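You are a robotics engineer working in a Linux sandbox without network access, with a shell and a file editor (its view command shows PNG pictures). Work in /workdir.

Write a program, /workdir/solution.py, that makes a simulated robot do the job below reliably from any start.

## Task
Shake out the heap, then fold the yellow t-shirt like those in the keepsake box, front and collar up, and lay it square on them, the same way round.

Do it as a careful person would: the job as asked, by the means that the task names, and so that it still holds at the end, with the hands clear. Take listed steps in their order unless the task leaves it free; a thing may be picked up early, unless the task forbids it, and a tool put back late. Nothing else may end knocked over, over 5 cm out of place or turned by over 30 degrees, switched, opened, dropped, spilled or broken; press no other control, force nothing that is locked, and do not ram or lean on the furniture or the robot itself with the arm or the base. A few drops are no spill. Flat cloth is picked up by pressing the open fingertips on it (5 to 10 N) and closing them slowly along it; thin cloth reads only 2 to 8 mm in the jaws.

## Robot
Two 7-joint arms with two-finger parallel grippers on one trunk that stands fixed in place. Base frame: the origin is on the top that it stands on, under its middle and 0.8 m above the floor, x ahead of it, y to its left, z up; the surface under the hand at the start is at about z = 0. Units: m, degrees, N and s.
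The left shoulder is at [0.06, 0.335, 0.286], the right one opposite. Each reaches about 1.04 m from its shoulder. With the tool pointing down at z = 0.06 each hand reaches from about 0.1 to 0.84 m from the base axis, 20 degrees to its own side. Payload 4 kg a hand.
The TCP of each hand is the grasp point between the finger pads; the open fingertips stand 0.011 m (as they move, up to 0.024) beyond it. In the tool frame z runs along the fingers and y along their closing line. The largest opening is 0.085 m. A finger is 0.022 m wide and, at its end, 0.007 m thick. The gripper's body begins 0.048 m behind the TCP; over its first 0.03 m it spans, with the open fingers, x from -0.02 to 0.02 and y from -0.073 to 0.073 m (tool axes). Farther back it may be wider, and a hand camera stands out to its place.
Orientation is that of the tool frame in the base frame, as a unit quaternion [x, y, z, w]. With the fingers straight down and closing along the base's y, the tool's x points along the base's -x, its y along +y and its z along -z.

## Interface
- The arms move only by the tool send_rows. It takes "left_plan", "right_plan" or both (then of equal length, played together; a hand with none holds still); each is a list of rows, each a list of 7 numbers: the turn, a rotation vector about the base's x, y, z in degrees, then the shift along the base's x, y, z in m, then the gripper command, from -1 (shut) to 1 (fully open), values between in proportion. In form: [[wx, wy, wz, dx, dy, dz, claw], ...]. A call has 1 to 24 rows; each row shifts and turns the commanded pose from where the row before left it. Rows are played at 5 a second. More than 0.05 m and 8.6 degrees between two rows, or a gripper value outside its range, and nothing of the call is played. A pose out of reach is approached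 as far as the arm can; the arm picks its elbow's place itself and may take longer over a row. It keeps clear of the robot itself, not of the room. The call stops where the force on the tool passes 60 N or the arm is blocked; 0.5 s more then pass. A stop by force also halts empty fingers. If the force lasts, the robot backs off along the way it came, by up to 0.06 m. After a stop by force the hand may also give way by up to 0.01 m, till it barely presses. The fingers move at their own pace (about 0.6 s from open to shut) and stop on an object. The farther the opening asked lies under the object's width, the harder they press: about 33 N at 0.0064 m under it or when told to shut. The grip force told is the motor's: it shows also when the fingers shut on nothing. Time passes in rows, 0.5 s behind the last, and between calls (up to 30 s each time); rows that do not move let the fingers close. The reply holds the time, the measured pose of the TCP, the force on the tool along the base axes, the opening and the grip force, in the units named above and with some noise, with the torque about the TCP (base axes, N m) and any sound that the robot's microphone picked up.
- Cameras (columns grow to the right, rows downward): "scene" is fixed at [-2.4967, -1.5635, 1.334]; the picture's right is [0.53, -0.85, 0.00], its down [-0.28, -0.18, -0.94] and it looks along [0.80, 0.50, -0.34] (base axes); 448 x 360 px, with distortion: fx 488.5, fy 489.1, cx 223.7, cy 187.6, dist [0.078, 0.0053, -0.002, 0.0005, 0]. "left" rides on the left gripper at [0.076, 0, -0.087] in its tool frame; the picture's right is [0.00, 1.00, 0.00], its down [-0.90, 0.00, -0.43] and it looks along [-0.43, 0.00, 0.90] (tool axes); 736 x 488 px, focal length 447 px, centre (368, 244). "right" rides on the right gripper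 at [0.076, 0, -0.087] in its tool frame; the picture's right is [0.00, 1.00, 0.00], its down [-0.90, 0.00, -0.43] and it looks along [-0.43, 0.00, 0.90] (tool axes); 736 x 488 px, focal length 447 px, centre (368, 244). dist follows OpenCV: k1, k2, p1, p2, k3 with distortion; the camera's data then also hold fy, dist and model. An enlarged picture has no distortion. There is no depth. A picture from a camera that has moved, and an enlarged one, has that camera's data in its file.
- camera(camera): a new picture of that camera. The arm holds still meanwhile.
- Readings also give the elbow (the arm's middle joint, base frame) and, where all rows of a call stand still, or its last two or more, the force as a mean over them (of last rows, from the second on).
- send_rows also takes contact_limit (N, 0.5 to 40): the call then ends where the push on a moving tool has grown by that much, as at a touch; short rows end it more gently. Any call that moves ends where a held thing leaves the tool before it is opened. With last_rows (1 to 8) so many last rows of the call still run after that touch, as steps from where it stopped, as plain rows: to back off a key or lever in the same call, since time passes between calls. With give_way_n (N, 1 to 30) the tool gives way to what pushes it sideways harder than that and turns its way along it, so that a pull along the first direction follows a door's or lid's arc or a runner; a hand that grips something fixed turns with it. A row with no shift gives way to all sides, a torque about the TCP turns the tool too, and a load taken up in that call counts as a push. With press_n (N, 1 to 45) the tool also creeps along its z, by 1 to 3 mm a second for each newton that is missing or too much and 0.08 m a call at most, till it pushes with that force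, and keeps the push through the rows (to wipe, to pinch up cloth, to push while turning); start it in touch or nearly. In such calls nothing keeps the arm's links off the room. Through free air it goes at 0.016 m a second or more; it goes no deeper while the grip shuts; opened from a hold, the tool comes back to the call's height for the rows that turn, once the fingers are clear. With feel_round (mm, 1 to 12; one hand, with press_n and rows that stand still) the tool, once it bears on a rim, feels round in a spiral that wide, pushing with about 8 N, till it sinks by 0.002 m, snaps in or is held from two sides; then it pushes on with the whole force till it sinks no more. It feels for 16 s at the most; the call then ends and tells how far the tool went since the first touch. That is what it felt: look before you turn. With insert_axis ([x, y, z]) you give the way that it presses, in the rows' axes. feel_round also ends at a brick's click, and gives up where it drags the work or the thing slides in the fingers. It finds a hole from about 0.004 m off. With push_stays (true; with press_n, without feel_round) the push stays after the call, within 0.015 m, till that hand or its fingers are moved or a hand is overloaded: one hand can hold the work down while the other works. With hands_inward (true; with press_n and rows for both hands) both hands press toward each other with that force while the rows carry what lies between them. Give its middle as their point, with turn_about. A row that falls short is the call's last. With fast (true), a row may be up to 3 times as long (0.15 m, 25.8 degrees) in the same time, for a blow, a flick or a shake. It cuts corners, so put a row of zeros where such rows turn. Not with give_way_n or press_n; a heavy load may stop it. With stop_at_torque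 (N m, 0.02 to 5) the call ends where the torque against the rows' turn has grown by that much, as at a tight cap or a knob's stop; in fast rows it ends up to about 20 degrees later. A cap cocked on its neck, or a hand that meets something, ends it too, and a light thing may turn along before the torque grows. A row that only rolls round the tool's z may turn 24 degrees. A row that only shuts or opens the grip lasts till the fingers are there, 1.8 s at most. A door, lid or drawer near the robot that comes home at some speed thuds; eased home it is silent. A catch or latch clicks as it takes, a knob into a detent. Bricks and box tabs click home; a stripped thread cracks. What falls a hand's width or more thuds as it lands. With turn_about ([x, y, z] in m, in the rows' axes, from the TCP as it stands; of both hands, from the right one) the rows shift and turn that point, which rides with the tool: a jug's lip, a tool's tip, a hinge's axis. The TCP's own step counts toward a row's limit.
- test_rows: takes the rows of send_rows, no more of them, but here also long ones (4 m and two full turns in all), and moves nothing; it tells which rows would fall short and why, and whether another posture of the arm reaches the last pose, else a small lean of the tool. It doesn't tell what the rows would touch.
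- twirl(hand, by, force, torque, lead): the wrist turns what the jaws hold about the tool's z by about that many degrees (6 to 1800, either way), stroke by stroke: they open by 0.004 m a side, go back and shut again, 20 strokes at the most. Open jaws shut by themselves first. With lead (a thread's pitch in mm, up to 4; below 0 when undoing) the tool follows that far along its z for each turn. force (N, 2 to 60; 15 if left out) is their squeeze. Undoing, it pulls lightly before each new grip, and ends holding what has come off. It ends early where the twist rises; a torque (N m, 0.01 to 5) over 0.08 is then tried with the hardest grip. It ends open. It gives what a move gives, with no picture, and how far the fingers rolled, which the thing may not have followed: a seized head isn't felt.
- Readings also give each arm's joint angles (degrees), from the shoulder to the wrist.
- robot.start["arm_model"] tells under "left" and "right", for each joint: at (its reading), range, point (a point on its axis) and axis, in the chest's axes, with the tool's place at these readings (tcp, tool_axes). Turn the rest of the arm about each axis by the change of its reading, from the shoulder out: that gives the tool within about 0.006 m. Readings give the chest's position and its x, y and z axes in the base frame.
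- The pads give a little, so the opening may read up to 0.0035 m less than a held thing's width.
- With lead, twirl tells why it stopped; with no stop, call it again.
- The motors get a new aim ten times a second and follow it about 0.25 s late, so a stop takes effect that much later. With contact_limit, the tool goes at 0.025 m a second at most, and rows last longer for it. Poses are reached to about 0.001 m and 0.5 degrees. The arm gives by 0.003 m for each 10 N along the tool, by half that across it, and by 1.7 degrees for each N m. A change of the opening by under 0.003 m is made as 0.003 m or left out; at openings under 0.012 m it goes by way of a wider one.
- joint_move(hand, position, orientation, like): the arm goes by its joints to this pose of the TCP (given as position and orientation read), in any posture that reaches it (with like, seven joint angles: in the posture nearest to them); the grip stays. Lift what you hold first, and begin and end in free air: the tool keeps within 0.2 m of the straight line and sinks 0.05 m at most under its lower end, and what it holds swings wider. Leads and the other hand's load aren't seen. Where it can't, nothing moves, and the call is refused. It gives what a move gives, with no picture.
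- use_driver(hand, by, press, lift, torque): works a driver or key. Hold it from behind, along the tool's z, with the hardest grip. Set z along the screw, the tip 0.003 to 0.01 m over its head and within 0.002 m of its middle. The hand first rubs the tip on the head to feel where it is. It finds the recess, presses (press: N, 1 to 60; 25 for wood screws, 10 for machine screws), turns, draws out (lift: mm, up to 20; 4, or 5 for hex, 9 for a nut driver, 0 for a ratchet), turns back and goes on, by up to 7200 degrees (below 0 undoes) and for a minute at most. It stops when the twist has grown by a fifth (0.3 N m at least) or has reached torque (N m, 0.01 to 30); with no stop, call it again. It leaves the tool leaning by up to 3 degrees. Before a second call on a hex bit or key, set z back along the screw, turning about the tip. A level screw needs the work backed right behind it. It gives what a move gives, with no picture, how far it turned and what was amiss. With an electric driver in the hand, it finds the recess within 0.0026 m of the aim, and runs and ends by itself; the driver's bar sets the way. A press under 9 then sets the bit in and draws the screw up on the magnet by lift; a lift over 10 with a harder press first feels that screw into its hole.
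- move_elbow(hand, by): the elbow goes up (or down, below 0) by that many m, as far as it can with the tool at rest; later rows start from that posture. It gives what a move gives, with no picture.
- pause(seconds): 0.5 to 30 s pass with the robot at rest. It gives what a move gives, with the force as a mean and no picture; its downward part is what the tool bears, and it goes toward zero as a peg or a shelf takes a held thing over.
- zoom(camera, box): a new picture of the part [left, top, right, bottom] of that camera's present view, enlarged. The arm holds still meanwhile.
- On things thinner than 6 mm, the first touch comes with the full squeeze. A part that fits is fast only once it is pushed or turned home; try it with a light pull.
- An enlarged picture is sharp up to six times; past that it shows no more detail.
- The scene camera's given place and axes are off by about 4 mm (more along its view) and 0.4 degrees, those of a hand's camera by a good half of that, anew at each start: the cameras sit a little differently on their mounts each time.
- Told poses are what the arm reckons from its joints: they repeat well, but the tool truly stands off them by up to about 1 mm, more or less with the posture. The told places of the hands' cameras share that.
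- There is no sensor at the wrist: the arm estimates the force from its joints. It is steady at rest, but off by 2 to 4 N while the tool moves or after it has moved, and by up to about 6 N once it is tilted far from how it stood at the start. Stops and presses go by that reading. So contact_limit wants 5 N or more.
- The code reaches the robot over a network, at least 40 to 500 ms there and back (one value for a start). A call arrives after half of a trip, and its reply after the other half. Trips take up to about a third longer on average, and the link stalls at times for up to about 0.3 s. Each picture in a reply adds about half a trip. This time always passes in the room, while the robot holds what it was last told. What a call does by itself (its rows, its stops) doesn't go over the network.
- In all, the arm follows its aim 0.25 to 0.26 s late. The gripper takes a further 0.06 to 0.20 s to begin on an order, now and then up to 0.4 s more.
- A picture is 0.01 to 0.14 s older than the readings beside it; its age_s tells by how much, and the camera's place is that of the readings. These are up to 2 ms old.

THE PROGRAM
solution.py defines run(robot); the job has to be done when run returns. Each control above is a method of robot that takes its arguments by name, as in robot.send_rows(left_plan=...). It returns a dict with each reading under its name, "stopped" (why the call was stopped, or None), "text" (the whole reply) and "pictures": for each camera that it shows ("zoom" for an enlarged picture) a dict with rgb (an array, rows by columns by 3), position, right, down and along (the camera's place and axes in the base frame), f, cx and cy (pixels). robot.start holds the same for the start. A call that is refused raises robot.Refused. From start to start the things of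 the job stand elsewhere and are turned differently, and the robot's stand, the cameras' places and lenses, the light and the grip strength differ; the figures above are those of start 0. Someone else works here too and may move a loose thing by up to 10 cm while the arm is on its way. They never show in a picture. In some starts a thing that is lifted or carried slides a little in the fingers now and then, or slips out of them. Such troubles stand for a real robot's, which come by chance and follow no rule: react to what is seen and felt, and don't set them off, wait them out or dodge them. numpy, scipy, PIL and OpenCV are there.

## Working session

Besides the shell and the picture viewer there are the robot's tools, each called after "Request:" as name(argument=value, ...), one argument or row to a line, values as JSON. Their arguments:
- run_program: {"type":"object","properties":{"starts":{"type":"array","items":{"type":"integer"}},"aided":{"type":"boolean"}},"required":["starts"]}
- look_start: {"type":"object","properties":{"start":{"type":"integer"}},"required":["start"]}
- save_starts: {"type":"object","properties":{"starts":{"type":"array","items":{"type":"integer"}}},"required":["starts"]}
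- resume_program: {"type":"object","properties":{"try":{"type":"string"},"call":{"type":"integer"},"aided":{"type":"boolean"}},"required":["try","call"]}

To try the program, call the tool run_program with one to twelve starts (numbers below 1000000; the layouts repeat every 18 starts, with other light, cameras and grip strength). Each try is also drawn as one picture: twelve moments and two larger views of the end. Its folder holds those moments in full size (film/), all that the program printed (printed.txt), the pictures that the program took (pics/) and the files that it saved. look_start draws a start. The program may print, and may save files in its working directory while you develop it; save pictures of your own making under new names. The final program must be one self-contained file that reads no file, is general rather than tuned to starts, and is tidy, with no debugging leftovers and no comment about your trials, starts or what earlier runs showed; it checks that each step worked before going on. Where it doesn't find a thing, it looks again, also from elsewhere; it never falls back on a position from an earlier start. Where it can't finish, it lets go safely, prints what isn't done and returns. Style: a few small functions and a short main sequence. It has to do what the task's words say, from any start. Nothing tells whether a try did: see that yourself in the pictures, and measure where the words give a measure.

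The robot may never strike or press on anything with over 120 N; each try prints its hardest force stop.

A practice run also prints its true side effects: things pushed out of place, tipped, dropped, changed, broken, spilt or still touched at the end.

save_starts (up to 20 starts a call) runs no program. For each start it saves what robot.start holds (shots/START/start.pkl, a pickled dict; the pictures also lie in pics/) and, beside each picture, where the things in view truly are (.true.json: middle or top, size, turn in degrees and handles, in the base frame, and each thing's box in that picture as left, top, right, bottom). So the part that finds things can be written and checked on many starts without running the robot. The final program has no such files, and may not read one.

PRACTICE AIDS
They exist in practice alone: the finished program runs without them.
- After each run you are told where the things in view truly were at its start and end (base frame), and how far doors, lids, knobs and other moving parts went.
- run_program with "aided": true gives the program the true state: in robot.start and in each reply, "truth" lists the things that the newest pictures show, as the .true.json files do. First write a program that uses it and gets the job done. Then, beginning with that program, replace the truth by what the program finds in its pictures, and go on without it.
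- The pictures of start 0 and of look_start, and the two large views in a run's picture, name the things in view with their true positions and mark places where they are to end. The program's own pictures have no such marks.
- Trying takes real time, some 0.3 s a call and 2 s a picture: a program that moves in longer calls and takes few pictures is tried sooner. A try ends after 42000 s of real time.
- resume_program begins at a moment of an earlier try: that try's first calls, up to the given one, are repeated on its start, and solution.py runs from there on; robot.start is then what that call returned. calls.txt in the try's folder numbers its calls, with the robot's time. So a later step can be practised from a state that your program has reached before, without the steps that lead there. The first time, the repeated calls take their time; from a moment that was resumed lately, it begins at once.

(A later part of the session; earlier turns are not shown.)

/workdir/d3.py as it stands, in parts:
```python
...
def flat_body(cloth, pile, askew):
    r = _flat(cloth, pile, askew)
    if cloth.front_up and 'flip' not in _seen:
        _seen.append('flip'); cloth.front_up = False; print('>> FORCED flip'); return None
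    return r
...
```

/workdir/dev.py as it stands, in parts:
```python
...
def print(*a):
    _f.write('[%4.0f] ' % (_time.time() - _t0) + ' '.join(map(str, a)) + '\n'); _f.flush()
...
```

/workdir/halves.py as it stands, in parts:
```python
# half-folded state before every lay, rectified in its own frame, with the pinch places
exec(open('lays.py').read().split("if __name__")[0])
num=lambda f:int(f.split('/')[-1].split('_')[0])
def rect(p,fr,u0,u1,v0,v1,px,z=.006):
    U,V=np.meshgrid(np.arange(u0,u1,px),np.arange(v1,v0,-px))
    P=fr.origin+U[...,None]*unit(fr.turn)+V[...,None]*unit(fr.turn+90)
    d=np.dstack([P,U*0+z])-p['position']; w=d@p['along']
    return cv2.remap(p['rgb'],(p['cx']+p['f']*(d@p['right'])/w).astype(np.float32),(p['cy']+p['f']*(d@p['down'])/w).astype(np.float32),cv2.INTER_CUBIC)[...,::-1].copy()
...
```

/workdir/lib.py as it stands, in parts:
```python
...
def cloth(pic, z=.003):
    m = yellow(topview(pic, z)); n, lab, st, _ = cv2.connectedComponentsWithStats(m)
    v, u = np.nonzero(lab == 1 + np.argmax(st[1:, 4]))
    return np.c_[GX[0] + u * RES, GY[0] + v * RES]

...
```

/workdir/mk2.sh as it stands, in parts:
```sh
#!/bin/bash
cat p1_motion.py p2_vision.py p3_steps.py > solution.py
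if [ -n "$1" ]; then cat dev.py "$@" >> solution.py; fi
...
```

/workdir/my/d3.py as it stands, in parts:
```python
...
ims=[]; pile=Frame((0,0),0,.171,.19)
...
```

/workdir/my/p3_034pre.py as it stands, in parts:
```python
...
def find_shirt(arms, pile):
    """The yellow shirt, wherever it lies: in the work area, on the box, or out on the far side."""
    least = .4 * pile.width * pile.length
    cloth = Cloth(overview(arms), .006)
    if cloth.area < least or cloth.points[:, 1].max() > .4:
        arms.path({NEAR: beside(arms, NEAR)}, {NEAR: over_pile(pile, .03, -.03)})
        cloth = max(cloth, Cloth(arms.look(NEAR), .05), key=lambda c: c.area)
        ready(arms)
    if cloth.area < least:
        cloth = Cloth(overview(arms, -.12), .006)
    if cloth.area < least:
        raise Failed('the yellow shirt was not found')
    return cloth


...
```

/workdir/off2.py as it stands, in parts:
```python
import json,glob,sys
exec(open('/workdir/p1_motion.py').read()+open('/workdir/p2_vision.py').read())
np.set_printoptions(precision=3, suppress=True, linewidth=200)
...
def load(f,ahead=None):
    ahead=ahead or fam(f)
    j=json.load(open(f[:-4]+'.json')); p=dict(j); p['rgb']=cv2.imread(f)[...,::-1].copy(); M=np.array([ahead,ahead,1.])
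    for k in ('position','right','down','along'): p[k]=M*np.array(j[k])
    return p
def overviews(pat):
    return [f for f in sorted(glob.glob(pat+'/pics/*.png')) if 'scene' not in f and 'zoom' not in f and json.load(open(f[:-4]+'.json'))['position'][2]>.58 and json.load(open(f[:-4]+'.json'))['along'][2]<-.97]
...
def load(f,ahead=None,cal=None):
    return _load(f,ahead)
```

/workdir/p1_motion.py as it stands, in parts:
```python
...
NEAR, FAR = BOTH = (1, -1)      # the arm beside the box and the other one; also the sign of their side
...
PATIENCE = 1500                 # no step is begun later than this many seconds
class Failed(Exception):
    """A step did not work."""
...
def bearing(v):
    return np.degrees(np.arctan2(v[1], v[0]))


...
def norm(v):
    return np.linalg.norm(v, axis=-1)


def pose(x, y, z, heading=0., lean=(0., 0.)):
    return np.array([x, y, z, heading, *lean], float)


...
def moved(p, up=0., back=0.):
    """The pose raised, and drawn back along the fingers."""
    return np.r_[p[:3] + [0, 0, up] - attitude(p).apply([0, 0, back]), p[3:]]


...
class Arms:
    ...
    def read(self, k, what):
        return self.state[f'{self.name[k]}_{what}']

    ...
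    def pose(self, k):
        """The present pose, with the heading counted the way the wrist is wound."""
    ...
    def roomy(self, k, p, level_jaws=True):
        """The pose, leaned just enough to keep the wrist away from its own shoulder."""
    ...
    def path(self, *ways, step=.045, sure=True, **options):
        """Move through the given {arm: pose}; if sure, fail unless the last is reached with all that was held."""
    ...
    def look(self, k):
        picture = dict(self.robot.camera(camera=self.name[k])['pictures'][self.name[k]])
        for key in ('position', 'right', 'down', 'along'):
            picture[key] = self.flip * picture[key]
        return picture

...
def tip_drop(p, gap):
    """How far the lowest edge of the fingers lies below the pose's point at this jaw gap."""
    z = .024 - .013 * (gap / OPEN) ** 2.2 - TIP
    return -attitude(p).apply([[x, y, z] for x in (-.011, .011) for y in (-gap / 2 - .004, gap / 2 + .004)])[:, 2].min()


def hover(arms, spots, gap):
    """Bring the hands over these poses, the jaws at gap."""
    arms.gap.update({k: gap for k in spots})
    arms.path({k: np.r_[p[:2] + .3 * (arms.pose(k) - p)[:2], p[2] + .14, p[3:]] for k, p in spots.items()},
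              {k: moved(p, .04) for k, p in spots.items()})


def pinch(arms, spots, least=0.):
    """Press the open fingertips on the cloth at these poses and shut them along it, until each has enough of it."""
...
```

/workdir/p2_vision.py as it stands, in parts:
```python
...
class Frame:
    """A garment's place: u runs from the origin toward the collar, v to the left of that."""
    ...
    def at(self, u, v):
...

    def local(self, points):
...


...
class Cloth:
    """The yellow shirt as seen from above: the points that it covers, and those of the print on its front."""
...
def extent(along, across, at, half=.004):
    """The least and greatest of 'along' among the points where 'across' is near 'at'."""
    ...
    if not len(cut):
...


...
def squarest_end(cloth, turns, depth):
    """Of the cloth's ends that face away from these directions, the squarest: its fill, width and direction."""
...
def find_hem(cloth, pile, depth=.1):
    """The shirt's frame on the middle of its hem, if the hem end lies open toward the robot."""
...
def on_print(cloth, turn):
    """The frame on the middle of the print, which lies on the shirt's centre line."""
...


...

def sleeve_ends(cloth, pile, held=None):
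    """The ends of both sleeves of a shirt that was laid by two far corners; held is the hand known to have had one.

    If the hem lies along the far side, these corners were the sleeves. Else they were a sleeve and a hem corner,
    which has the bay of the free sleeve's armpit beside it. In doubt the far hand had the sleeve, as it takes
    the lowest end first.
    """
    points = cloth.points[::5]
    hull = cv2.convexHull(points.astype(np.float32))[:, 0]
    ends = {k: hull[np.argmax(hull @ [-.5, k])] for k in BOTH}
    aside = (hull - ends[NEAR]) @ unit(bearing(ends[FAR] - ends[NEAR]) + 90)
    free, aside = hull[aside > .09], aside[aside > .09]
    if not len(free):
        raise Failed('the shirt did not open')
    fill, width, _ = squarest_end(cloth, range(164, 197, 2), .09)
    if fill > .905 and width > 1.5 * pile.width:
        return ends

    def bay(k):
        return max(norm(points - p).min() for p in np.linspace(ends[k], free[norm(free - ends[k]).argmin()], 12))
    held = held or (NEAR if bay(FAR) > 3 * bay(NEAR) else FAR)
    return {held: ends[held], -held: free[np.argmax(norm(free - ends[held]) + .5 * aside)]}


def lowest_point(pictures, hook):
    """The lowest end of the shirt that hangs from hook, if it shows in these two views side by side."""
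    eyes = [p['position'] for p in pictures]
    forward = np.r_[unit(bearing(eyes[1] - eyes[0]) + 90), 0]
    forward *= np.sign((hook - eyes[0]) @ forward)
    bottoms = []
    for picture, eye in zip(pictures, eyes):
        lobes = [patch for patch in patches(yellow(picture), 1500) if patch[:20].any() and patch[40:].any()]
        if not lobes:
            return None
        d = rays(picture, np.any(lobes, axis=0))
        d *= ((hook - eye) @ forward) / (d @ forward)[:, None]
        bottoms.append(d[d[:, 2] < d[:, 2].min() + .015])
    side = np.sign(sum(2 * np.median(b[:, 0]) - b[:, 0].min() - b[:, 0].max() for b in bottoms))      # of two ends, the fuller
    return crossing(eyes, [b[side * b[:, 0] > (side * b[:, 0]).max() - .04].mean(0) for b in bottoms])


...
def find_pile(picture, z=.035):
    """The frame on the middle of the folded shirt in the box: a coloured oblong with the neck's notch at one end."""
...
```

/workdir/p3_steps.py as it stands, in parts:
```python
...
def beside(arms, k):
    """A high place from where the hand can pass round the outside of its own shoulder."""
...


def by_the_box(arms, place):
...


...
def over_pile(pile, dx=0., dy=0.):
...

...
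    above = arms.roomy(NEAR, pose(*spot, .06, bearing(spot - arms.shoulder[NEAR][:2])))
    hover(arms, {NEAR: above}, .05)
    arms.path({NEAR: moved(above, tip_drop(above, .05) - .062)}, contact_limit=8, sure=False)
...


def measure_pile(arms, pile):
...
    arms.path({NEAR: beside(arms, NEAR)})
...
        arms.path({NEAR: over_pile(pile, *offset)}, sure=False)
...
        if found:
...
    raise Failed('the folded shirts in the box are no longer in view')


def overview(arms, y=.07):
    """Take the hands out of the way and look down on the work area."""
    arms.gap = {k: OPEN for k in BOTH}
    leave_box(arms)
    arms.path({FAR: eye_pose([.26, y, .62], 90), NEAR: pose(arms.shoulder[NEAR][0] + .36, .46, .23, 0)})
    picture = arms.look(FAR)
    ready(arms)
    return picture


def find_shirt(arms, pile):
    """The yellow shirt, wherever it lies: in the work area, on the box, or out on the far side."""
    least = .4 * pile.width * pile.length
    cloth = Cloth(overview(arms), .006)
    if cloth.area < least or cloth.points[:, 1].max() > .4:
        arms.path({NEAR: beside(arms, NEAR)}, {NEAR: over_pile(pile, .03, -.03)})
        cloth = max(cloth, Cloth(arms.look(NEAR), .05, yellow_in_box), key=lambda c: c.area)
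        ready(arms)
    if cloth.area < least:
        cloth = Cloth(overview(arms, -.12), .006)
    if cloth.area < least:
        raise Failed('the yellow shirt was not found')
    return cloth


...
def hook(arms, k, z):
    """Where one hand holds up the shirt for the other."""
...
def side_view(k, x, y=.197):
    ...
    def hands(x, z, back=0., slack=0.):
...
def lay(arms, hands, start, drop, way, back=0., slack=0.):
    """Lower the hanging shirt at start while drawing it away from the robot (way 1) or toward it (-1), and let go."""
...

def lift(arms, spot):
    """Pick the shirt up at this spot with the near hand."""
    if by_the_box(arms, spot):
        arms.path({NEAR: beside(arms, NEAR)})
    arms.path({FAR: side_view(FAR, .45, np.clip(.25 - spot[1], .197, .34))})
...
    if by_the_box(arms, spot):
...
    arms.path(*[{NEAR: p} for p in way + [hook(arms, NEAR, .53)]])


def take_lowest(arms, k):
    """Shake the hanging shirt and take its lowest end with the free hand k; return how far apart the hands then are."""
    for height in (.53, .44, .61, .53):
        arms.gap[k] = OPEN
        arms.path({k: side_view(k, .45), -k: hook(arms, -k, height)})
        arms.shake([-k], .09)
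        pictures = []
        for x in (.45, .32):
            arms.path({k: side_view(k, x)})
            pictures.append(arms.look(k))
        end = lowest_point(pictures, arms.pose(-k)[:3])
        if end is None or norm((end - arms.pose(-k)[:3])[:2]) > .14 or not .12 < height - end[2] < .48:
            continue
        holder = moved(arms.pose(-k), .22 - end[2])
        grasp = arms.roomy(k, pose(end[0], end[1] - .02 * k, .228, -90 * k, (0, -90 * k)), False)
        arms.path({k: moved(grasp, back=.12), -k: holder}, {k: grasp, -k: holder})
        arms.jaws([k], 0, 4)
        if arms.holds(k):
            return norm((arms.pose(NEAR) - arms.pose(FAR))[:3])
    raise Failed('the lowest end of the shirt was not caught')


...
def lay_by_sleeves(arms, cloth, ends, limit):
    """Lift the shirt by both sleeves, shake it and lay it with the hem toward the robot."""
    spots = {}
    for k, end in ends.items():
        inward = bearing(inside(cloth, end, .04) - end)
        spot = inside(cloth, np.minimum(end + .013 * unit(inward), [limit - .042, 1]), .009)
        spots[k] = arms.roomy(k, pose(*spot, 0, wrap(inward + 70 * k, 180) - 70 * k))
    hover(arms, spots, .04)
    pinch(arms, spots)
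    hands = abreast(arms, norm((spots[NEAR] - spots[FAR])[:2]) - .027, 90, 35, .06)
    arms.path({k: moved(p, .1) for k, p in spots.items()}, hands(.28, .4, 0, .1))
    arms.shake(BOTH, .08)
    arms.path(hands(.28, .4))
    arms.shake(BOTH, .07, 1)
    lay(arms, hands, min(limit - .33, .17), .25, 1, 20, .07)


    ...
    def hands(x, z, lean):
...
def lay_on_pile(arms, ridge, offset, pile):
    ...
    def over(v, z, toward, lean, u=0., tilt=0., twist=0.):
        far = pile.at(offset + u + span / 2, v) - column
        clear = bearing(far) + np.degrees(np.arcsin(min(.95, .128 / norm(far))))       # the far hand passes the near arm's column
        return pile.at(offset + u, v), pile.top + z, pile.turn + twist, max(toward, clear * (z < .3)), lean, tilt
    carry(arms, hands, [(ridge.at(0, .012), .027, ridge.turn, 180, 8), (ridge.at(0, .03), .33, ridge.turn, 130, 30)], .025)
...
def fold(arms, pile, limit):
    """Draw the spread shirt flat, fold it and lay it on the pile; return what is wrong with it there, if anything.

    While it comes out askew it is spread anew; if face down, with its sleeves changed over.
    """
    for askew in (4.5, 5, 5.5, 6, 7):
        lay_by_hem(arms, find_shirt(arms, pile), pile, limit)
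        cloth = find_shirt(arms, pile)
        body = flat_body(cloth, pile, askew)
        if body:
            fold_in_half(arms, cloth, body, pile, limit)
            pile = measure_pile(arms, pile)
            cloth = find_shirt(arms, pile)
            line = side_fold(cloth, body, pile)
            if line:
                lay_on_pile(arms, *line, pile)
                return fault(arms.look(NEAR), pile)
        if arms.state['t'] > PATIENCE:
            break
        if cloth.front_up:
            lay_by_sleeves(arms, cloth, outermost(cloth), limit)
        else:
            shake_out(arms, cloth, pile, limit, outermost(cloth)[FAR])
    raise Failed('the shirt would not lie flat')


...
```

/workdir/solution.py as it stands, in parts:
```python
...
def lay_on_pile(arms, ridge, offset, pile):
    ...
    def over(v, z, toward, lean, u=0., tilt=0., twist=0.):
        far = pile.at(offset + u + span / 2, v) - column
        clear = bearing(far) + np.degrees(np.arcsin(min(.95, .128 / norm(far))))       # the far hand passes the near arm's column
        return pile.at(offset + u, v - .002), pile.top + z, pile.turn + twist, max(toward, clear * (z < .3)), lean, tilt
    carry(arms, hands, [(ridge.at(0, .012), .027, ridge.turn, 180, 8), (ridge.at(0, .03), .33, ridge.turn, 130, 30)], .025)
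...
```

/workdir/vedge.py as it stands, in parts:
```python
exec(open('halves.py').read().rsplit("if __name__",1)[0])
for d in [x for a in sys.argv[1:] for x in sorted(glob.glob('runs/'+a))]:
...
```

View /workdir/my/a.png

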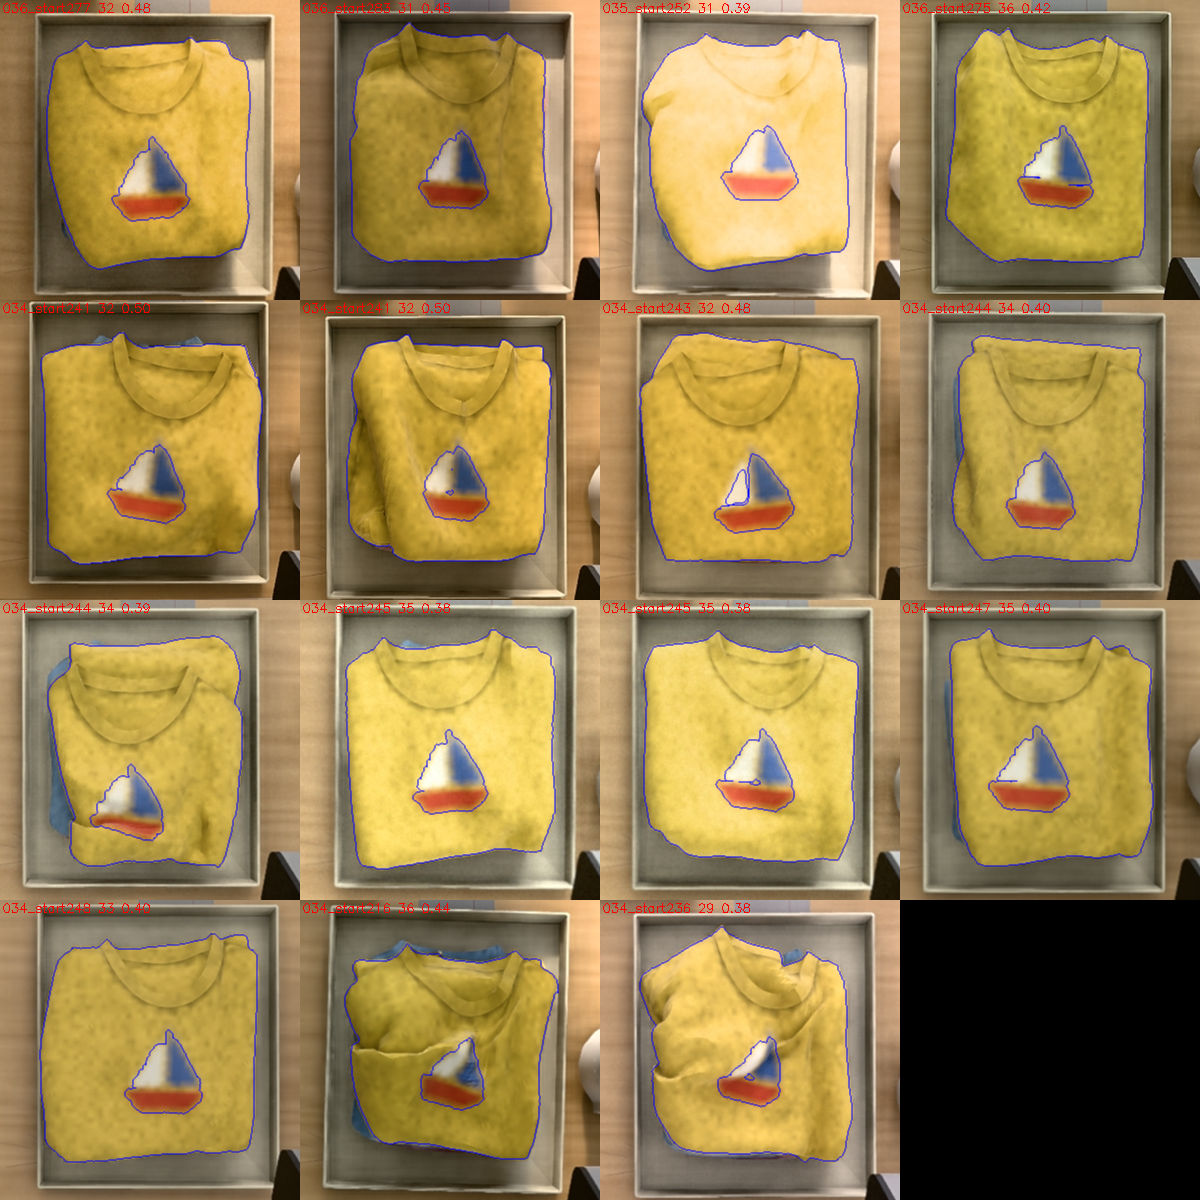

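```bash
cd /workdir && python3 - <<'EOF'
p=open('p3_steps.py').read()
a=p.index('def measure_pile'); b=p.index('def overview')
p=p[:a]+'''def touch(arms, spot):
    """Lower the near hand's open fingertips onto what lies at this spot; return the pose of its top."""
    above = arms.roomy(NEAR, pose(*spot, .06, bearing(spot - arms.shoulder[NEAR][:2])))
    hover(arms, {NEAR: above}, .05)
    arms.path({NEAR: moved(above, tip_drop(above, .05) - .062)}, contact_limit=8, sure=False)
    return moved(arms.pose(NEAR), -tip_drop(above, .05))


def measure_pile(arms, pile):
    """The pile's present place as seen from above, and its height as felt."""
    arms.path({NEAR: beside(arms, NEAR)})
    for offset in ((0, 0), (0, .08), (.09, 0), (.09, .12), (-.06, .14)):
        arms.path({NEAR: over_pile(pile, *offset)}, sure=False)
        found = find_pile(arms.look(NEAR))
        if found:
            top = touch(arms, found.origin)
            arms.path({NEAR: moved(top, .27)}, {NEAR: beside(arms, NEAR)})
            return Frame(found.origin, found.turn, found.width, found.length, top[2])
    raise Failed('the folded shirts in the box are no longer in view')


'''+p[b:]
old=p[p.index('def lift'):p.index('def take_lowest')]
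new='''def lift(arms, spot):
    """Pick the shirt up at this spot with the near hand."""
    if by_the_box(arms, spot):
        arms.path({NEAR: beside(arms, NEAR)})
    arms.path({FAR: side_view(FAR, .45, np.clip(.25 - spot[1], .197, .34))})
    top = touch(arms, spot)
    pinch(arms, {NEAR: top})
    way = [top + [.04, 0, .155, 0, 0, 0]]
    if by_the_box(arms, spot):
        way = [moved(top, .33), beside(arms, NEAR) + [.01, -.02, .11, 0, 35, 15]]
    arms.path(*[{NEAR: p} for p in way + [hook(arms, NEAR, .53)]])


'''
p=p.replace(old,new)
p=p.replace("pile.at(offset + u, v - .002)","pile.at(offset + u, v)")
p=p.replace("Cloth(arms.look(NEAR), .05)","Cloth(arms.look(NEAR), .05, yellow_in_box)")
open('p3_steps.py','w').write(p)
EOF
cat > notflat.py <<'EOF'
exec(open('halves.py').read().rsplit("if __name__",1)[0])
pile=Frame((0,0),0,.171,.19); ims=[]; px=.0025
for d in [x for a in sys.argv[1:] for x in sorted(glob.glob('runs/'+a))]:
    for o in sorted(overviews(d),key=num):
        p=load(o); c=Cloth(p,.006)
        if c.area<.06 or not c.front_up: continue
        try: hem=find_hem(c,pile)
        except Failed: hem=None
        if not hem: continue
        # only states after a hem lay: the call before holds no fast shake with wide lean
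        u,v=hem.local(c.points); places=np.linspace(.11,.41,12)*hem.length
        sides=np.array([extent(v,u,x) for x in places]); body=on_print(c,hem.turn)
        ask=bearing(body.origin-hem.at(places.mean(),sides.mean()))-hem.turn
        ok=flat_body(c,pile,4.5)
        if ok or hem.length<1.15*hem.width: continue
        im=rect(p,hem,-.03,.39,-.24,.24,px)
        t='%.2f %.2f %.1f'%(hem.length/hem.width,np.ptp(sides[-1])/hem.width,ask)
        cv2.putText(im,d[5:].replace('_start',':')+' '+str(num(o)),(2,12),0,.42,(0,0,255)); cv2.putText(im,t,(2,186),0,.42,(0,0,255)); ims.append(im)
n=min(7,len(ims)); ims+=[ims[0]*0]*(-len(ims)%n)
cv2.imwrite('my/a.png',np.vstack([np.hstack(ims[i:i+n]) for i in range(0,len(ims),n)]))
EOF
cat d3.py; for s in 272 275 279 280 283 286 287; do echo $s $(grep -E '>> (flat_body|find_hem|fault|measure_pile)|notflat|again' runs/036_start$s/log.txt | sed -E 's/^\[ *[0-9]*\] (>> )?//' | awk '{printf "%s:%s ", $1, ($2=="None"?"None":"ok")}'); done; python3 notflat.py '036*'
```

```text
PATIENCE = 760
_fault = fault
def fault(*a):
    _fault(*a)
_seen = []
_flat = flat_body
def flat_body(cloth, pile, askew):
    r = _flat(cloth, pile, askew)
    if cloth.front_up and 'flip' not in _seen:
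        _seen.append('flip'); cloth.front_up = False; print('>> FORCED flip'); return None
    return r
_side = side_fold
def side_fold(*a):
    r = _side(*a); print('>> side_fold', r and (r[0].length, r[1]))
    if 'half' not in _seen:
        _seen.append('half'); print('>> FORCED respread'); return None
    return r
_trace('outermost', lambda r: r)
272 find_hem:ok find_hem:ok flat_body:None find_hem:ok find_hem:ok flat_body:None find_hem:ok find_hem:ok flat_body:None find_hem:ok find_hem:ok flat_body:ok measure_pile:ok find_hem:None Trying:ok find_hem:ok find_hem:None flat_body:None Trying:ok
275 find_hem:ok find_hem:ok flat_body:ok find_hem:ok find_hem:ok flat_body:None find_hem:ok find_hem:ok flat_body:None find_hem:ok find_hem:ok flat_body:None find_hem:ok find_hem:ok flat_body:ok measure_pile:ok Trying:ok find_hem:ok find_hem:ok flat_body:ok measure_pile:ok fault:None
279 find_hem:ok find_hem:ok flat_body:ok find_hem:ok find_hem:ok flat_body:None find_hem:ok find_hem:ok flat_body:ok measure_pile:ok find_hem:ok find_hem:ok flat_body:None find_hem:ok find_hem:ok flat_body:None Trying:ok find_hem:ok find_hem:ok flat_body:None Trying:ok
280 find_hem:ok find_hem:ok flat_body:None find_hem:ok find_hem:ok flat_body:None find_hem:ok find_hem:ok flat_body:None find_hem:ok find_hem:ok flat_body:ok measure_pile:ok find_hem:ok find_hem:ok flat_body:ok measure_pile:ok fault:ok
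283 find_hem:ok find_hem:ok flat_body:None find_hem:ok find_hem:ok flat_body:None find_hem:ok find_hem:ok flat_body:ok measure_pile:ok find_hem:ok find_hem:ok flat_body:None find_hem:ok find_hem:ok flat_body:ok measure_pile:ok fault:None
286 find_hem:ok find_hem:ok flat_body:None find_hem:ok find_hem:None flat_body:None find_hem:ok find_hem:ok flat_body:ok measure_pile:ok find_hem:ok find_hem:ok flat_body:ok measure_pile:ok fault:None
287 find_hem:ok find_hem:ok flat_body:None find_hem:ok find_hem:ok flat_body:None find_hem:ok find_hem:ok flat_body:ok measure_pile:ok find_hem:ok find_hem:ok flat_body:ok measure_pile:ok fault:ok
```

View /workdir/my/a.png

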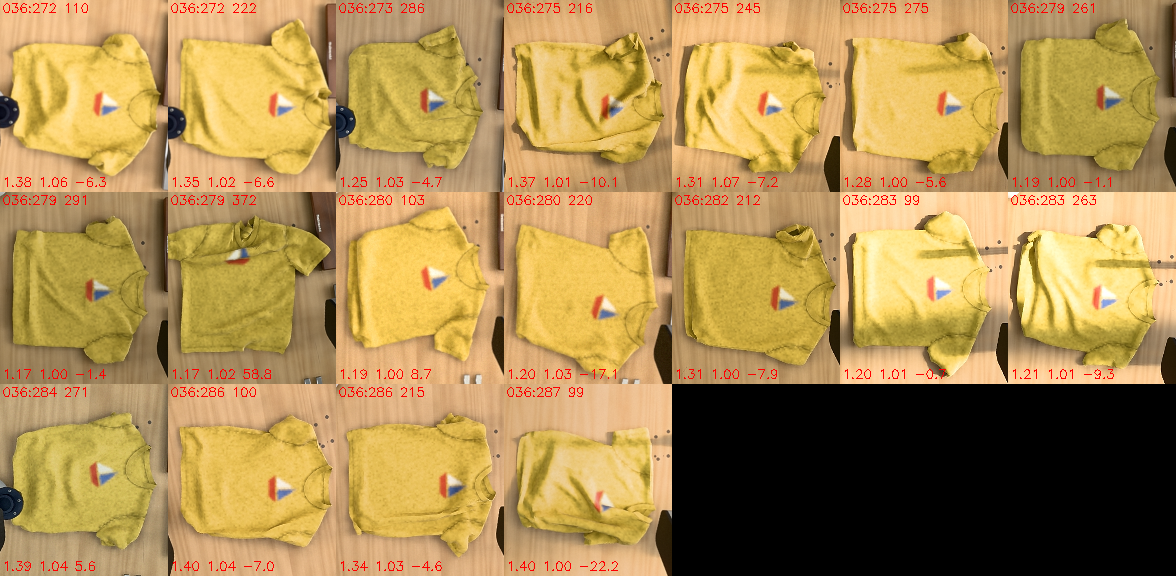

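```bash
cd /workdir && cat > notflat.py <<'EOF'
exec(open('halves.py').read().rsplit("if __name__",1)[0])
pile=Frame((0,0),0,.171,.19); ims=[]; px=.0026
for d in [x for a in sys.argv[1:] for x in sorted(glob.glob('runs/'+a))]:
    ov=sorted(overviews(d),key=num); i=-1
    for l in open(d+'/log.txt'):
        if '] overview:' in l: i+=1
        if '>> flat_body None' in l:
            for o in ov[i-1:i+1]:
                p=load(o); c=Cloth(p,.006)
                im=rect(p,Frame((0,.045),0),.0,.51,-.24,.24,px)
                try: hem=find_hem(c,pile)
                except Failed: hem=None
                t='-'
                if hem and c.front_up:
                    u,v=hem.local(c.points); places=np.linspace(.11,.41,12)*hem.length
                    sides=np.array([extent(v,u,x) for x in places]); body=on_print(c,hem.turn)
                    t='%.2f %.2f %.1f'%(hem.length/hem.width,np.ptp(sides[-1])/hem.width,bearing(body.origin-hem.at(places.mean(),sides.mean()))-hem.turn)
                cv2.putText(im,d[5:].replace('_start',':')+' '+str(num(o)),(2,12),0,.42,(0,0,255)); cv2.putText(im,t,(2,180),0,.42,(0,0,255)); ims.append(im)
            if not c.front_up: ims=ims[:-2]
n=min(8,len(ims)); ims+=[ims[0]*0]*(-len(ims)%n)
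cv2.imwrite('my/a.png',np.vstack([np.hstack(ims[i:i+n]) for i in range(0,len(ims),n)]))
EOF
python3 notflat.py '036*'; grep -c '>> flat_body \[' runs/036*/log.txt | cut -d: -f2 | paste -sd+ | bc; grep -h "Trying" runs/036*/log.txt
```

```text
[4816] Trying again, because the hem did not come to lie open
[5964] Trying again, because the shirt would not lie flat
[5117] Trying again, because the shirt would not lie flat
[5249] Trying again, because the shirt would not lie flat
[6285] Trying again, because the shirt would not lie flatbash: bc: command not found
```

View /workdir/my/a.png

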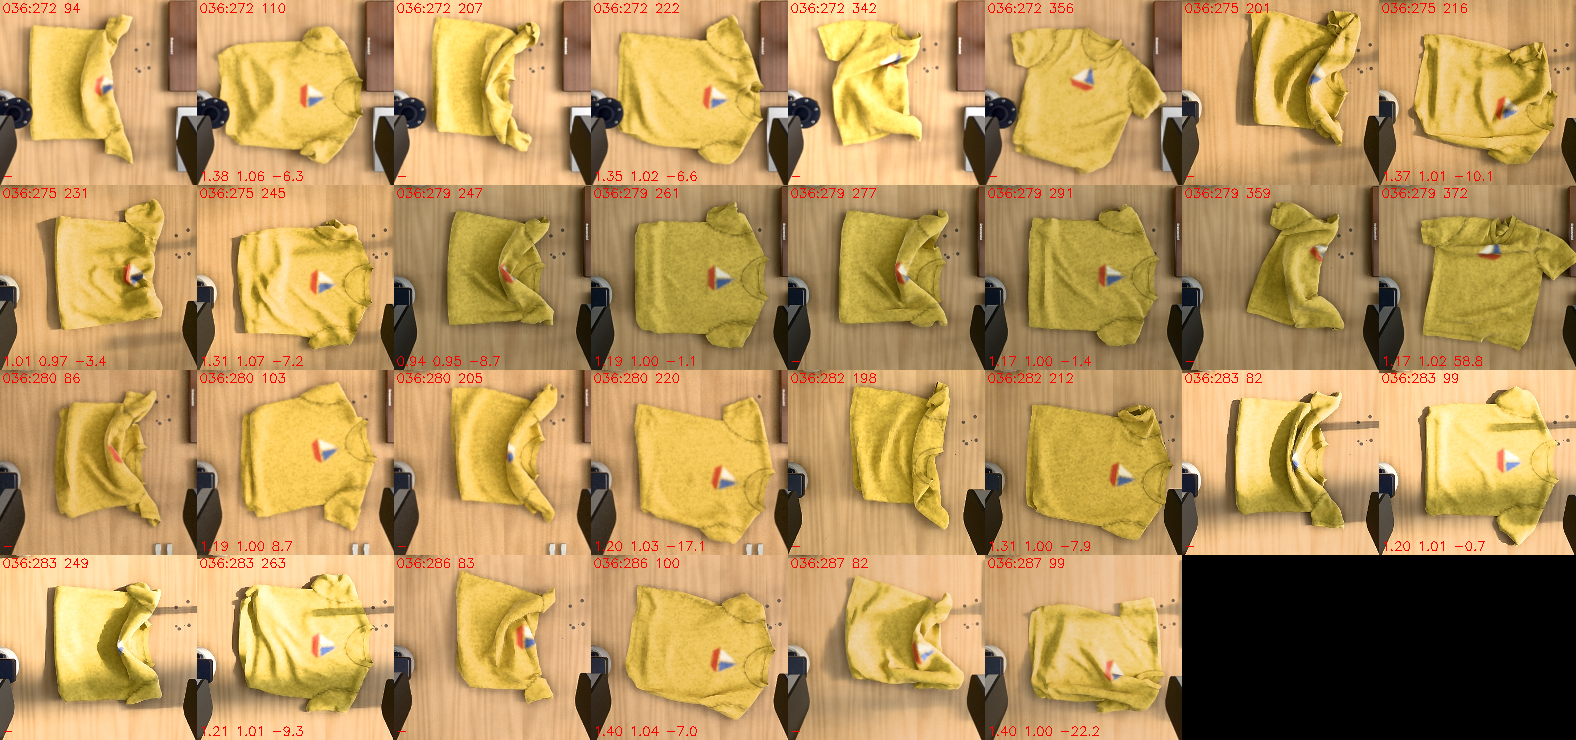

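```bash
cd /workdir && cat > nohem.py <<'EOF'
exec(open('halves.py').read().rsplit("if __name__",1)[0])
pile=Frame((0,0),0,.171,.19); ims=[]; px=.0026; tot=0
for d in [x for a in sys.argv[1:] for x in sorted(glob.glob('runs/'+a))]:
    ov=sorted(overviews(d),key=num); i=-1; after=False
    for l in open(d+'/log.txt'):
        if re.search(r'\] (lay|open)_by_sleeves:',l): after=True
        if '] overview:' in l:
            i+=1
            if after and i<len(ov):
                after=False; tot+=1
                c=Cloth(load(ov[i]),.006)
                try: hem=find_hem(c,pile)
                except Failed: hem=None
                if hem: continue
                for o in ov[i-1:i+1]:
                    p=load(o); c=Cloth(p,.006)
                    im=rect(p,Frame((0,.045),0),.0,.51,-.27,.27,px)
                    t='%.2f %.3f %d'%squarest_end(c,range(-40,41,2),.1)+' F'*c.front_up
                    cv2.putText(im,d[5:].replace('_start',':')+' '+str(num(o)),(2,12),0,.42,(0,0,255)); cv2.putText(im,t,(2,202),0,.42,(0,0,255)); ims.append(im)
print(tot,len(ims)//2)
n=min(8,len(ims)); ims+=[ims[0]*0]*(-len(ims)%n)
cv2.imwrite('my/a.png',np.vstack([np.hstack(ims[i:i+n]) for i in range(0,len(ims),n)]))
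EOF
python3 nohem.py '033*' '034*' '035*' '036*'
```

```text
Traceback (most recent call last):
  File "/workdir/nohem.py", line 18, in <module>
    t='%.2f %.3f %d'%squarest_end(c,range(-40,41,2),.1)+' F'*c.front_up
                                                        ~~~~^~~~~~~~~~~
TypeError: can't multiply sequence by non-int of type 'numpy.bool'
```

View /workdir/my/a.png

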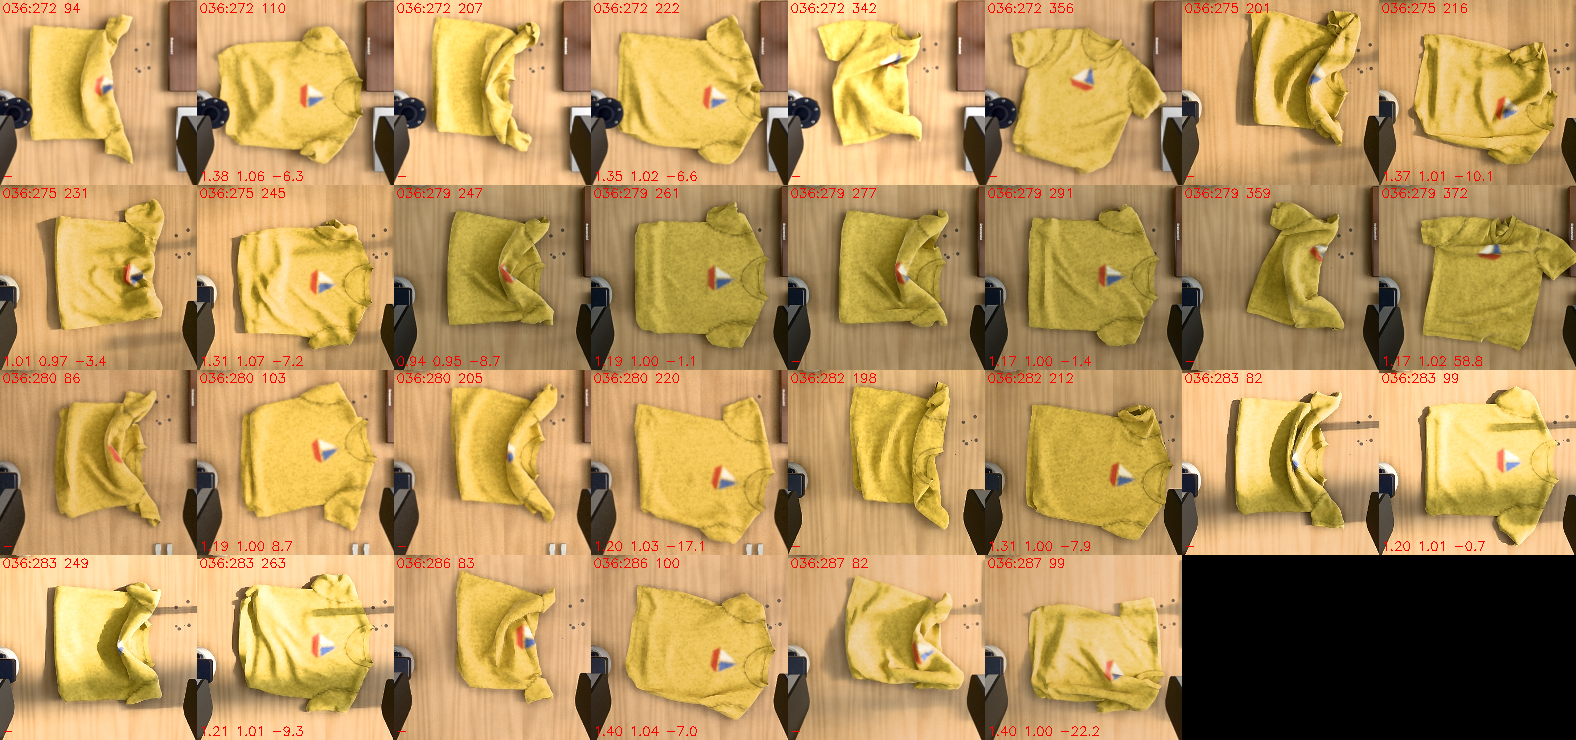

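```bash
cd /workdir && sed -i "s/' F'\*c.front_up/' F'*int(c.front_up)/" nohem.py && python3 nohem.py '033*' '034*' '035*' '036*'
```

```text
124 10
```

View /workdir/my/a.png

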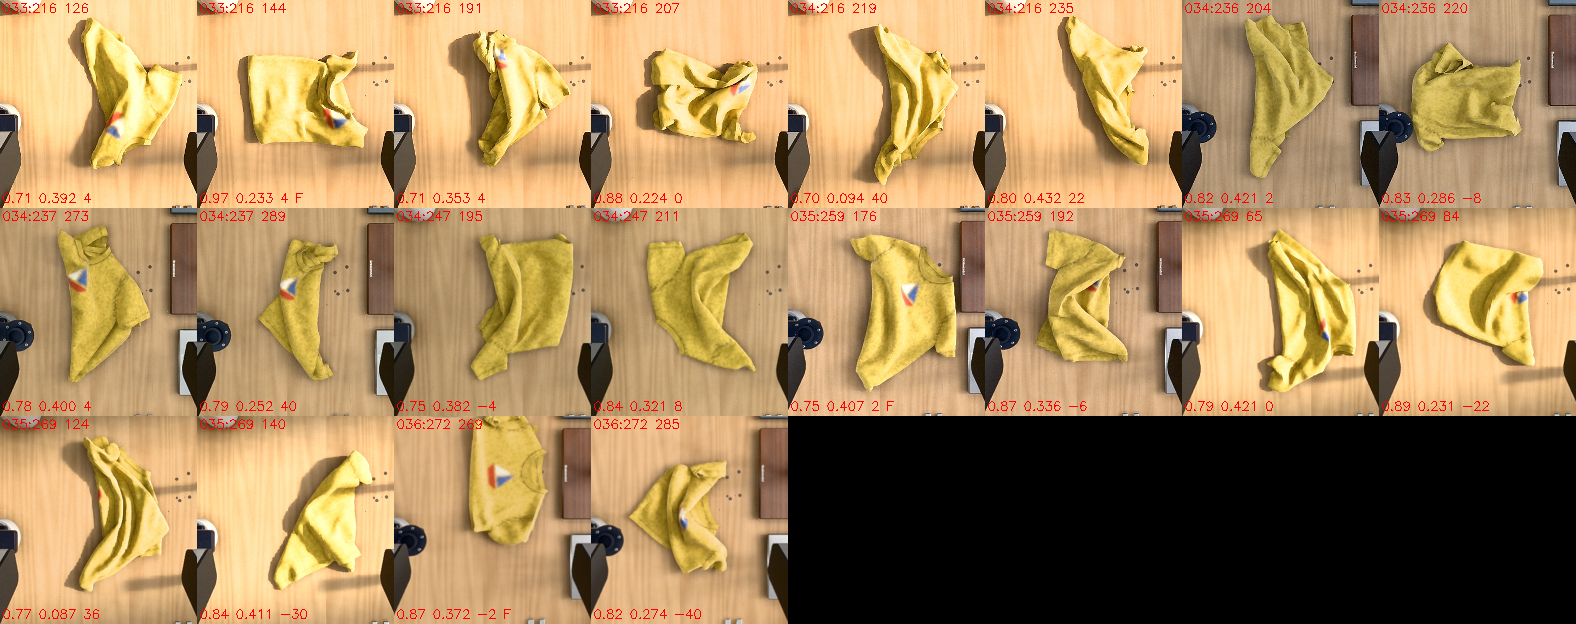

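```bash
cd /workdir && cat > printrule.py <<'EOF'
exec(open('halves.py').read().rsplit("if __name__",1)[0])
pile=Frame((0,0),0,.171,.19); ims=[]; px=.0028; tot=0; vis=0
for d in [x for a in sys.argv[1:] for x in sorted(glob.glob('runs/'+a))]:
    ov=sorted(overviews(d),key=num); i=-1; after=False; passes=0
    for l in open(d+'/log.txt'):
        if '] lift:' in l: passes=0
        if '>> take_lowest' in l: passes+=1
        if re.search(r'\] (lay|open)_by_corners:',l): after=True
        if '] put_down' in l: after=False
        if '] overview:' in l:
            i+=1
            if after and i<len(ov):
                after=False; tot+=1
                p=load(ov[i]); c=Cloth(p,.006)
                if len(c.points)<100: continue
                hull=cv2.convexHull(c.points[::5].astype(np.float32))[:,0]
                ends={k:hull[np.argmax(hull@[-.5,k])] for k in BOTH}
                try: e=sleeve_ends(c,pile,NEAR if passes==1 and '036' in d else None)
                except Failed: continue
                keep=[k for k in BOTH if norm(e[k]-ends[k])<1e-6]
                a=c.cell*len(c.mark)
                if a<.3e-4: continue
                vis+=1
                ax=ends[FAR]-ends[NEAR]; fr=(c.mark.mean(0)-ends[NEAR])@ax/(ax@ax)
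                rule=NEAR if fr<.5 else FAR
                print(d[5:],num(ov[i]),'passes',passes,'area %.1f frac %.2f'%(a*1e4,fr),'now',keep,'DIFF' if keep!=[rule] else '')
                if keep!=[rule]:
                  for o in ov[i:i+2]:
                    im=rect(load(o),Frame((0,.045),0),.0,.51,-.27,.27,px)
                    cv2.putText(im,d[5:].replace('_start',':')+' '+str(num(o)),(2,12),0,.42,(0,0,255)); cv2.putText(im,'%.2f %s'%(fr,keep),(2,188),0,.42,(0,0,255)); ims.append(im)
print(tot,vis)
n=min(8,len(ims)); ims+=[ims[0]*0]*(-len(ims)%n)
cv2.imwrite('my/a.png',np.vstack([np.hstack(ims[i:i+n]) for i in range(0,len(ims),n)]))
EOF
python3 printrule.py '033*' '034*' '035*' '036*'
```

```text
033_start216 191 passes 3 area 2.5 frac 0.22 now [-1] DIFF
033_start217 75 passes 2 area 4.8 frac 0.52 now [-1] 
033_start218 76 passes 2 area 7.5 frac 0.63 now [-1] 
033_start222 66 passes 2 area 1.6 frac 0.57 now [-1] 
033_start223 76 passes 2 area 4.5 frac 0.57 now [-1] 
033_start227 75 passes 2 area 2.3 frac 0.58 now [-1] 
033_start228 65 passes 2 area 6.8 frac 0.55 now [-1] 
033_start230 76 passes 2 area 2.9 frac 0.54 now [-1] 
033_start231 76 passes 2 area 5.8 frac 0.54 now [-1] 
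033_start233 64 passes 2 area 3.8 frac 0.64 now [-1] 
034_start216 83 passes 3 area 2.4 frac 0.55 now [-1] 
034_start236 86 passes 2 area 2.3 frac 0.63 now [-1] 
034_start237 76 passes 2 area 6.3 frac 0.48 now [-1] DIFF
034_start238 65 passes 2 area 5.9 frac 0.51 now [-1] 
034_start239 64 passes 2 area 4.3 frac 0.58 now [-1] 
034_start239 242 passes 2 area 3.3 frac 0.63 now [-1] 
034_start241 75 passes 2 area 6.5 frac 0.59 now [-1] 
034_start243 67 passes 2 area 4.6 frac 0.52 now [-1] 
034_start243 320 passes 2 area 0.3 frac 0.54 now [-1] 
034_start245 75 passes 2 area 4.1 frac 0.57 now [-1] 
034_start245 126 passes 2 area 6.0 frac 0.50 now [-1] DIFF
034_start245 239 passes 2 area 2.5 frac 0.63 now [-1] 
034_start247 74 passes 2 area 3.8 frac 0.59 now [-1] 
034_start247 261 passes 2 area 7.8 frac 0.50 now [1, -1] DIFF
034_start248 76 passes 2 area 6.4 frac 0.53 now [-1] 
034_start248 309 passes 2 area 6.0 frac 0.59 now [-1] 
034_start250 64 passes 2 area 4.3 frac 0.63 now [-1] 
035_start252 64 passes 2 area 7.3 frac 0.53 now [-1] 
035_start253 77 passes 2 area 5.0 frac 0.52 now [-1] 
035_start255 75 passes 2 area 4.8 frac 0.55 now [-1] 
035_start256 67 passes 2 area 5.9 frac 0.49 now [-1] DIFF
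035_start258 66 passes 2 area 5.0 frac 0.62 now [-1] 
035_start259 75 passes 2 area 6.5 frac 0.58 now [-1] 
035_start259 176 passes 2 area 6.1 frac 0.42 now [1] 
035_start260 66 passes 2 area 6.6 frac 0.48 now [-1] DIFF
035_start266 76 passes 2 area 2.7 frac 0.52 now [-1] 
035_start267 75 passes 2 area 3.9 frac 0.50 now [-1] DIFF
035_start269 65 passes 2 area 3.2 frac 0.61 now [-1] 
036_start272 76 passes 2 area 4.4 frac 0.52 now [-1] 
036_start272 327 passes 2 area 5.8 frac 0.34 now [-1] DIFF
036_start273 95 passes 2 area 3.2 frac 0.60 now [-1] 
036_start275 64 passes 2 area 2.3 frac 0.53 now [-1] 
036_start275 347 passes 2 area 2.9 frac 0.49 now [1] 
036_start277 74 passes 2 area 4.1 frac 0.57 now [-1] 
036_start277 134 passes 1 area 1.4 frac 0.38 now [1, -1] DIFF
036_start279 63 passes 2 area 0.8 frac 0.49 now [-1] DIFF
036_start279 344 passes 2 area 4.2 frac 0.42 now [-1] DIFF
036_start280 67 passes 2 area 4.6 frac 0.52 now [-1] 
036_start281 75 passes 2 area 6.4 frac 0.50 now [-1] 
036_start282 63 passes 2 area 0.9 frac 0.58 now [-1] 
036_start283 64 passes 2 area 3.2 frac 0.54 now [-1] 
036_start283 128 passes 1 area 2.0 frac 0.50 now [1, -1] DIFF
036_start284 78 passes 2 area 3.7 frac 0.55 now [-1] 
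036_start286 65 passes 2 area 7.0 frac 0.64 now [-1] 
036_start287 64 passes 2 area 6.3 frac 0.66 now [-1] 
109 55
```

```bash
cd /workdir && python3 - <<'EOF'
p=open('p2_vision.py').read()
a=p.index('def sleeve_ends'); b=p.index('def lowest_point')
p=p[:a]+'''def sleeve_ends(cloth, pile, held=None):
    """The ends of both sleeves of a shirt that was laid by two far corners; held is the hand thought to have had one.

    If the hem lies along the far side, these corners were the sleeves. Else they were a sleeve, which is nearer to
    the print, and a hem corner, which has the bay of the free sleeve's armpit beside it. In doubt the far hand had
    the sleeve, as it takes the lowest end first.
    """
    points = cloth.points[::5]
    hull = cv2.convexHull(points.astype(np.float32))[:, 0]
    ends = {k: hull[np.argmax(hull @ [-.5, k])] for k in BOTH}
    diagonal = Frame((ends[NEAR] + ends[FAR]) / 2, bearing(ends[FAR] - ends[NEAR]))
    aside = diagonal.local(hull)[1]
    free, aside = hull[aside > .09], aside[aside > .09]
    if not len(free):
        raise Failed('the shirt did not open')
    fill, width, _ = squarest_end(cloth, range(164, 197, 2), .09)
    if fill > .905 and width > 1.5 * pile.width:
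        return ends

    def bay(k):
        return max(norm(points - p).min() for p in np.linspace(ends[k], free[norm(free - ends[k]).argmin()], 12))
    chest = diagonal.local(cloth.mark)[0].mean() if cloth.cell * len(cloth.mark) > 1e-4 else 0
    if abs(chest) > .022:
        held = FAR if chest > 0 else NEAR
    held = held or (NEAR if bay(FAR) > 3 * bay(NEAR) else FAR)
    return {held: ends[held], -held: free[np.argmax(norm(free - ends[held]) + .5 * aside)]}


'''+p[b:]
open('p2_vision.py','w').write(p)
p=open('p3_steps.py').read()
p=p.replace('''    lay(arms, hands, min(limit - .33, .17), .25, 1, 20, .07)
''','''    start = min(limit - .32, .18)
    arms.path(hands(start - .025, .32))         # the hem must meet the table while the hands already move away
    lay(arms, hands, start, .24, 1, 20, .07)
''')
p=p.replace('''        if arms.state['t'] > PATIENCE:
            break
        if cloth.front_up:
''','''        turned = cloth.front_up and abs(cloth.mark[:, 1].mean() - cloth.points[:, 1].mean()) > .04
        if turned or arms.state['t'] > PATIENCE:
            break
        if cloth.front_up:
''')
open('p3_steps.py','w').write(p)
EOF
python3 printrule.py '033*' '034*' '035*' '036*' | grep -E 'DIFF|^[0-9]+ '
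python3 - <<'EOF'
import sys; sys.argv=['']
exec(open('/workdir/halves.py').read().rsplit("if __name__",1)[0])
for d in sorted(glob.glob('runs/036*')):
    ov=sorted(overviews(d),key=num); i=-1; out=[]
    for l in open(d+'/log.txt'):
        if '] overview:' in l: i+=1
        if '>> flat_body' in l or '>> side_fold' in l:
            c=Cloth(load(ov[i]),.006)
            if c.front_up: out.append('%s%.0f'%('h' if 'side_fold' in l else 'N' if 'None' in l else '',1e3*(c.mark[:,1].mean()-c.points[:,1].mean())))
    print(d[-3:],*out)
EOF
```

```text
034_start237 76 passes 2 area 6.3 frac 0.48 now [-1] DIFF
034_start245 126 passes 2 area 6.0 frac 0.50 now [-1] DIFF
034_start247 261 passes 2 area 7.8 frac 0.50 now [1, -1] DIFF
035_start256 67 passes 2 area 5.9 frac 0.49 now [-1] DIFF
035_start260 66 passes 2 area 6.6 frac 0.48 now [-1] DIFF
035_start267 75 passes 2 area 3.9 frac 0.50 now [-1] DIFF
036_start277 134 passes 1 area 1.4 frac 0.38 now [1, -1] DIFF
036_start279 63 passes 2 area 0.8 frac 0.49 now [-1] DIFF
036_start283 128 passes 1 area 2.0 frac 0.50 now [1, -1] DIFF
109 55
272 N-9 N-20 -10 h-5 N33
273 -10 -6 h1 -9 h-3
275 -2 N-32 N-2 -10 h-1 1 h1
277 -7 2 h-1 -6 h-5
279 -7 -10 h-3 N-7 N-5 N61
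280 N12 N-29 -3 h-1 -7 h-3
281 -6 -5 h2 -4 h-1
282 -2 N-23 -1 h-1 0 h-2
283 N-1 -13 h-3 N-12 -7 h-3
284 -7 -9 h-1 12 h5
286 N-31 -19 h-7 -8 h-1
287 N-37 -1 h-3 -6 h-2
```

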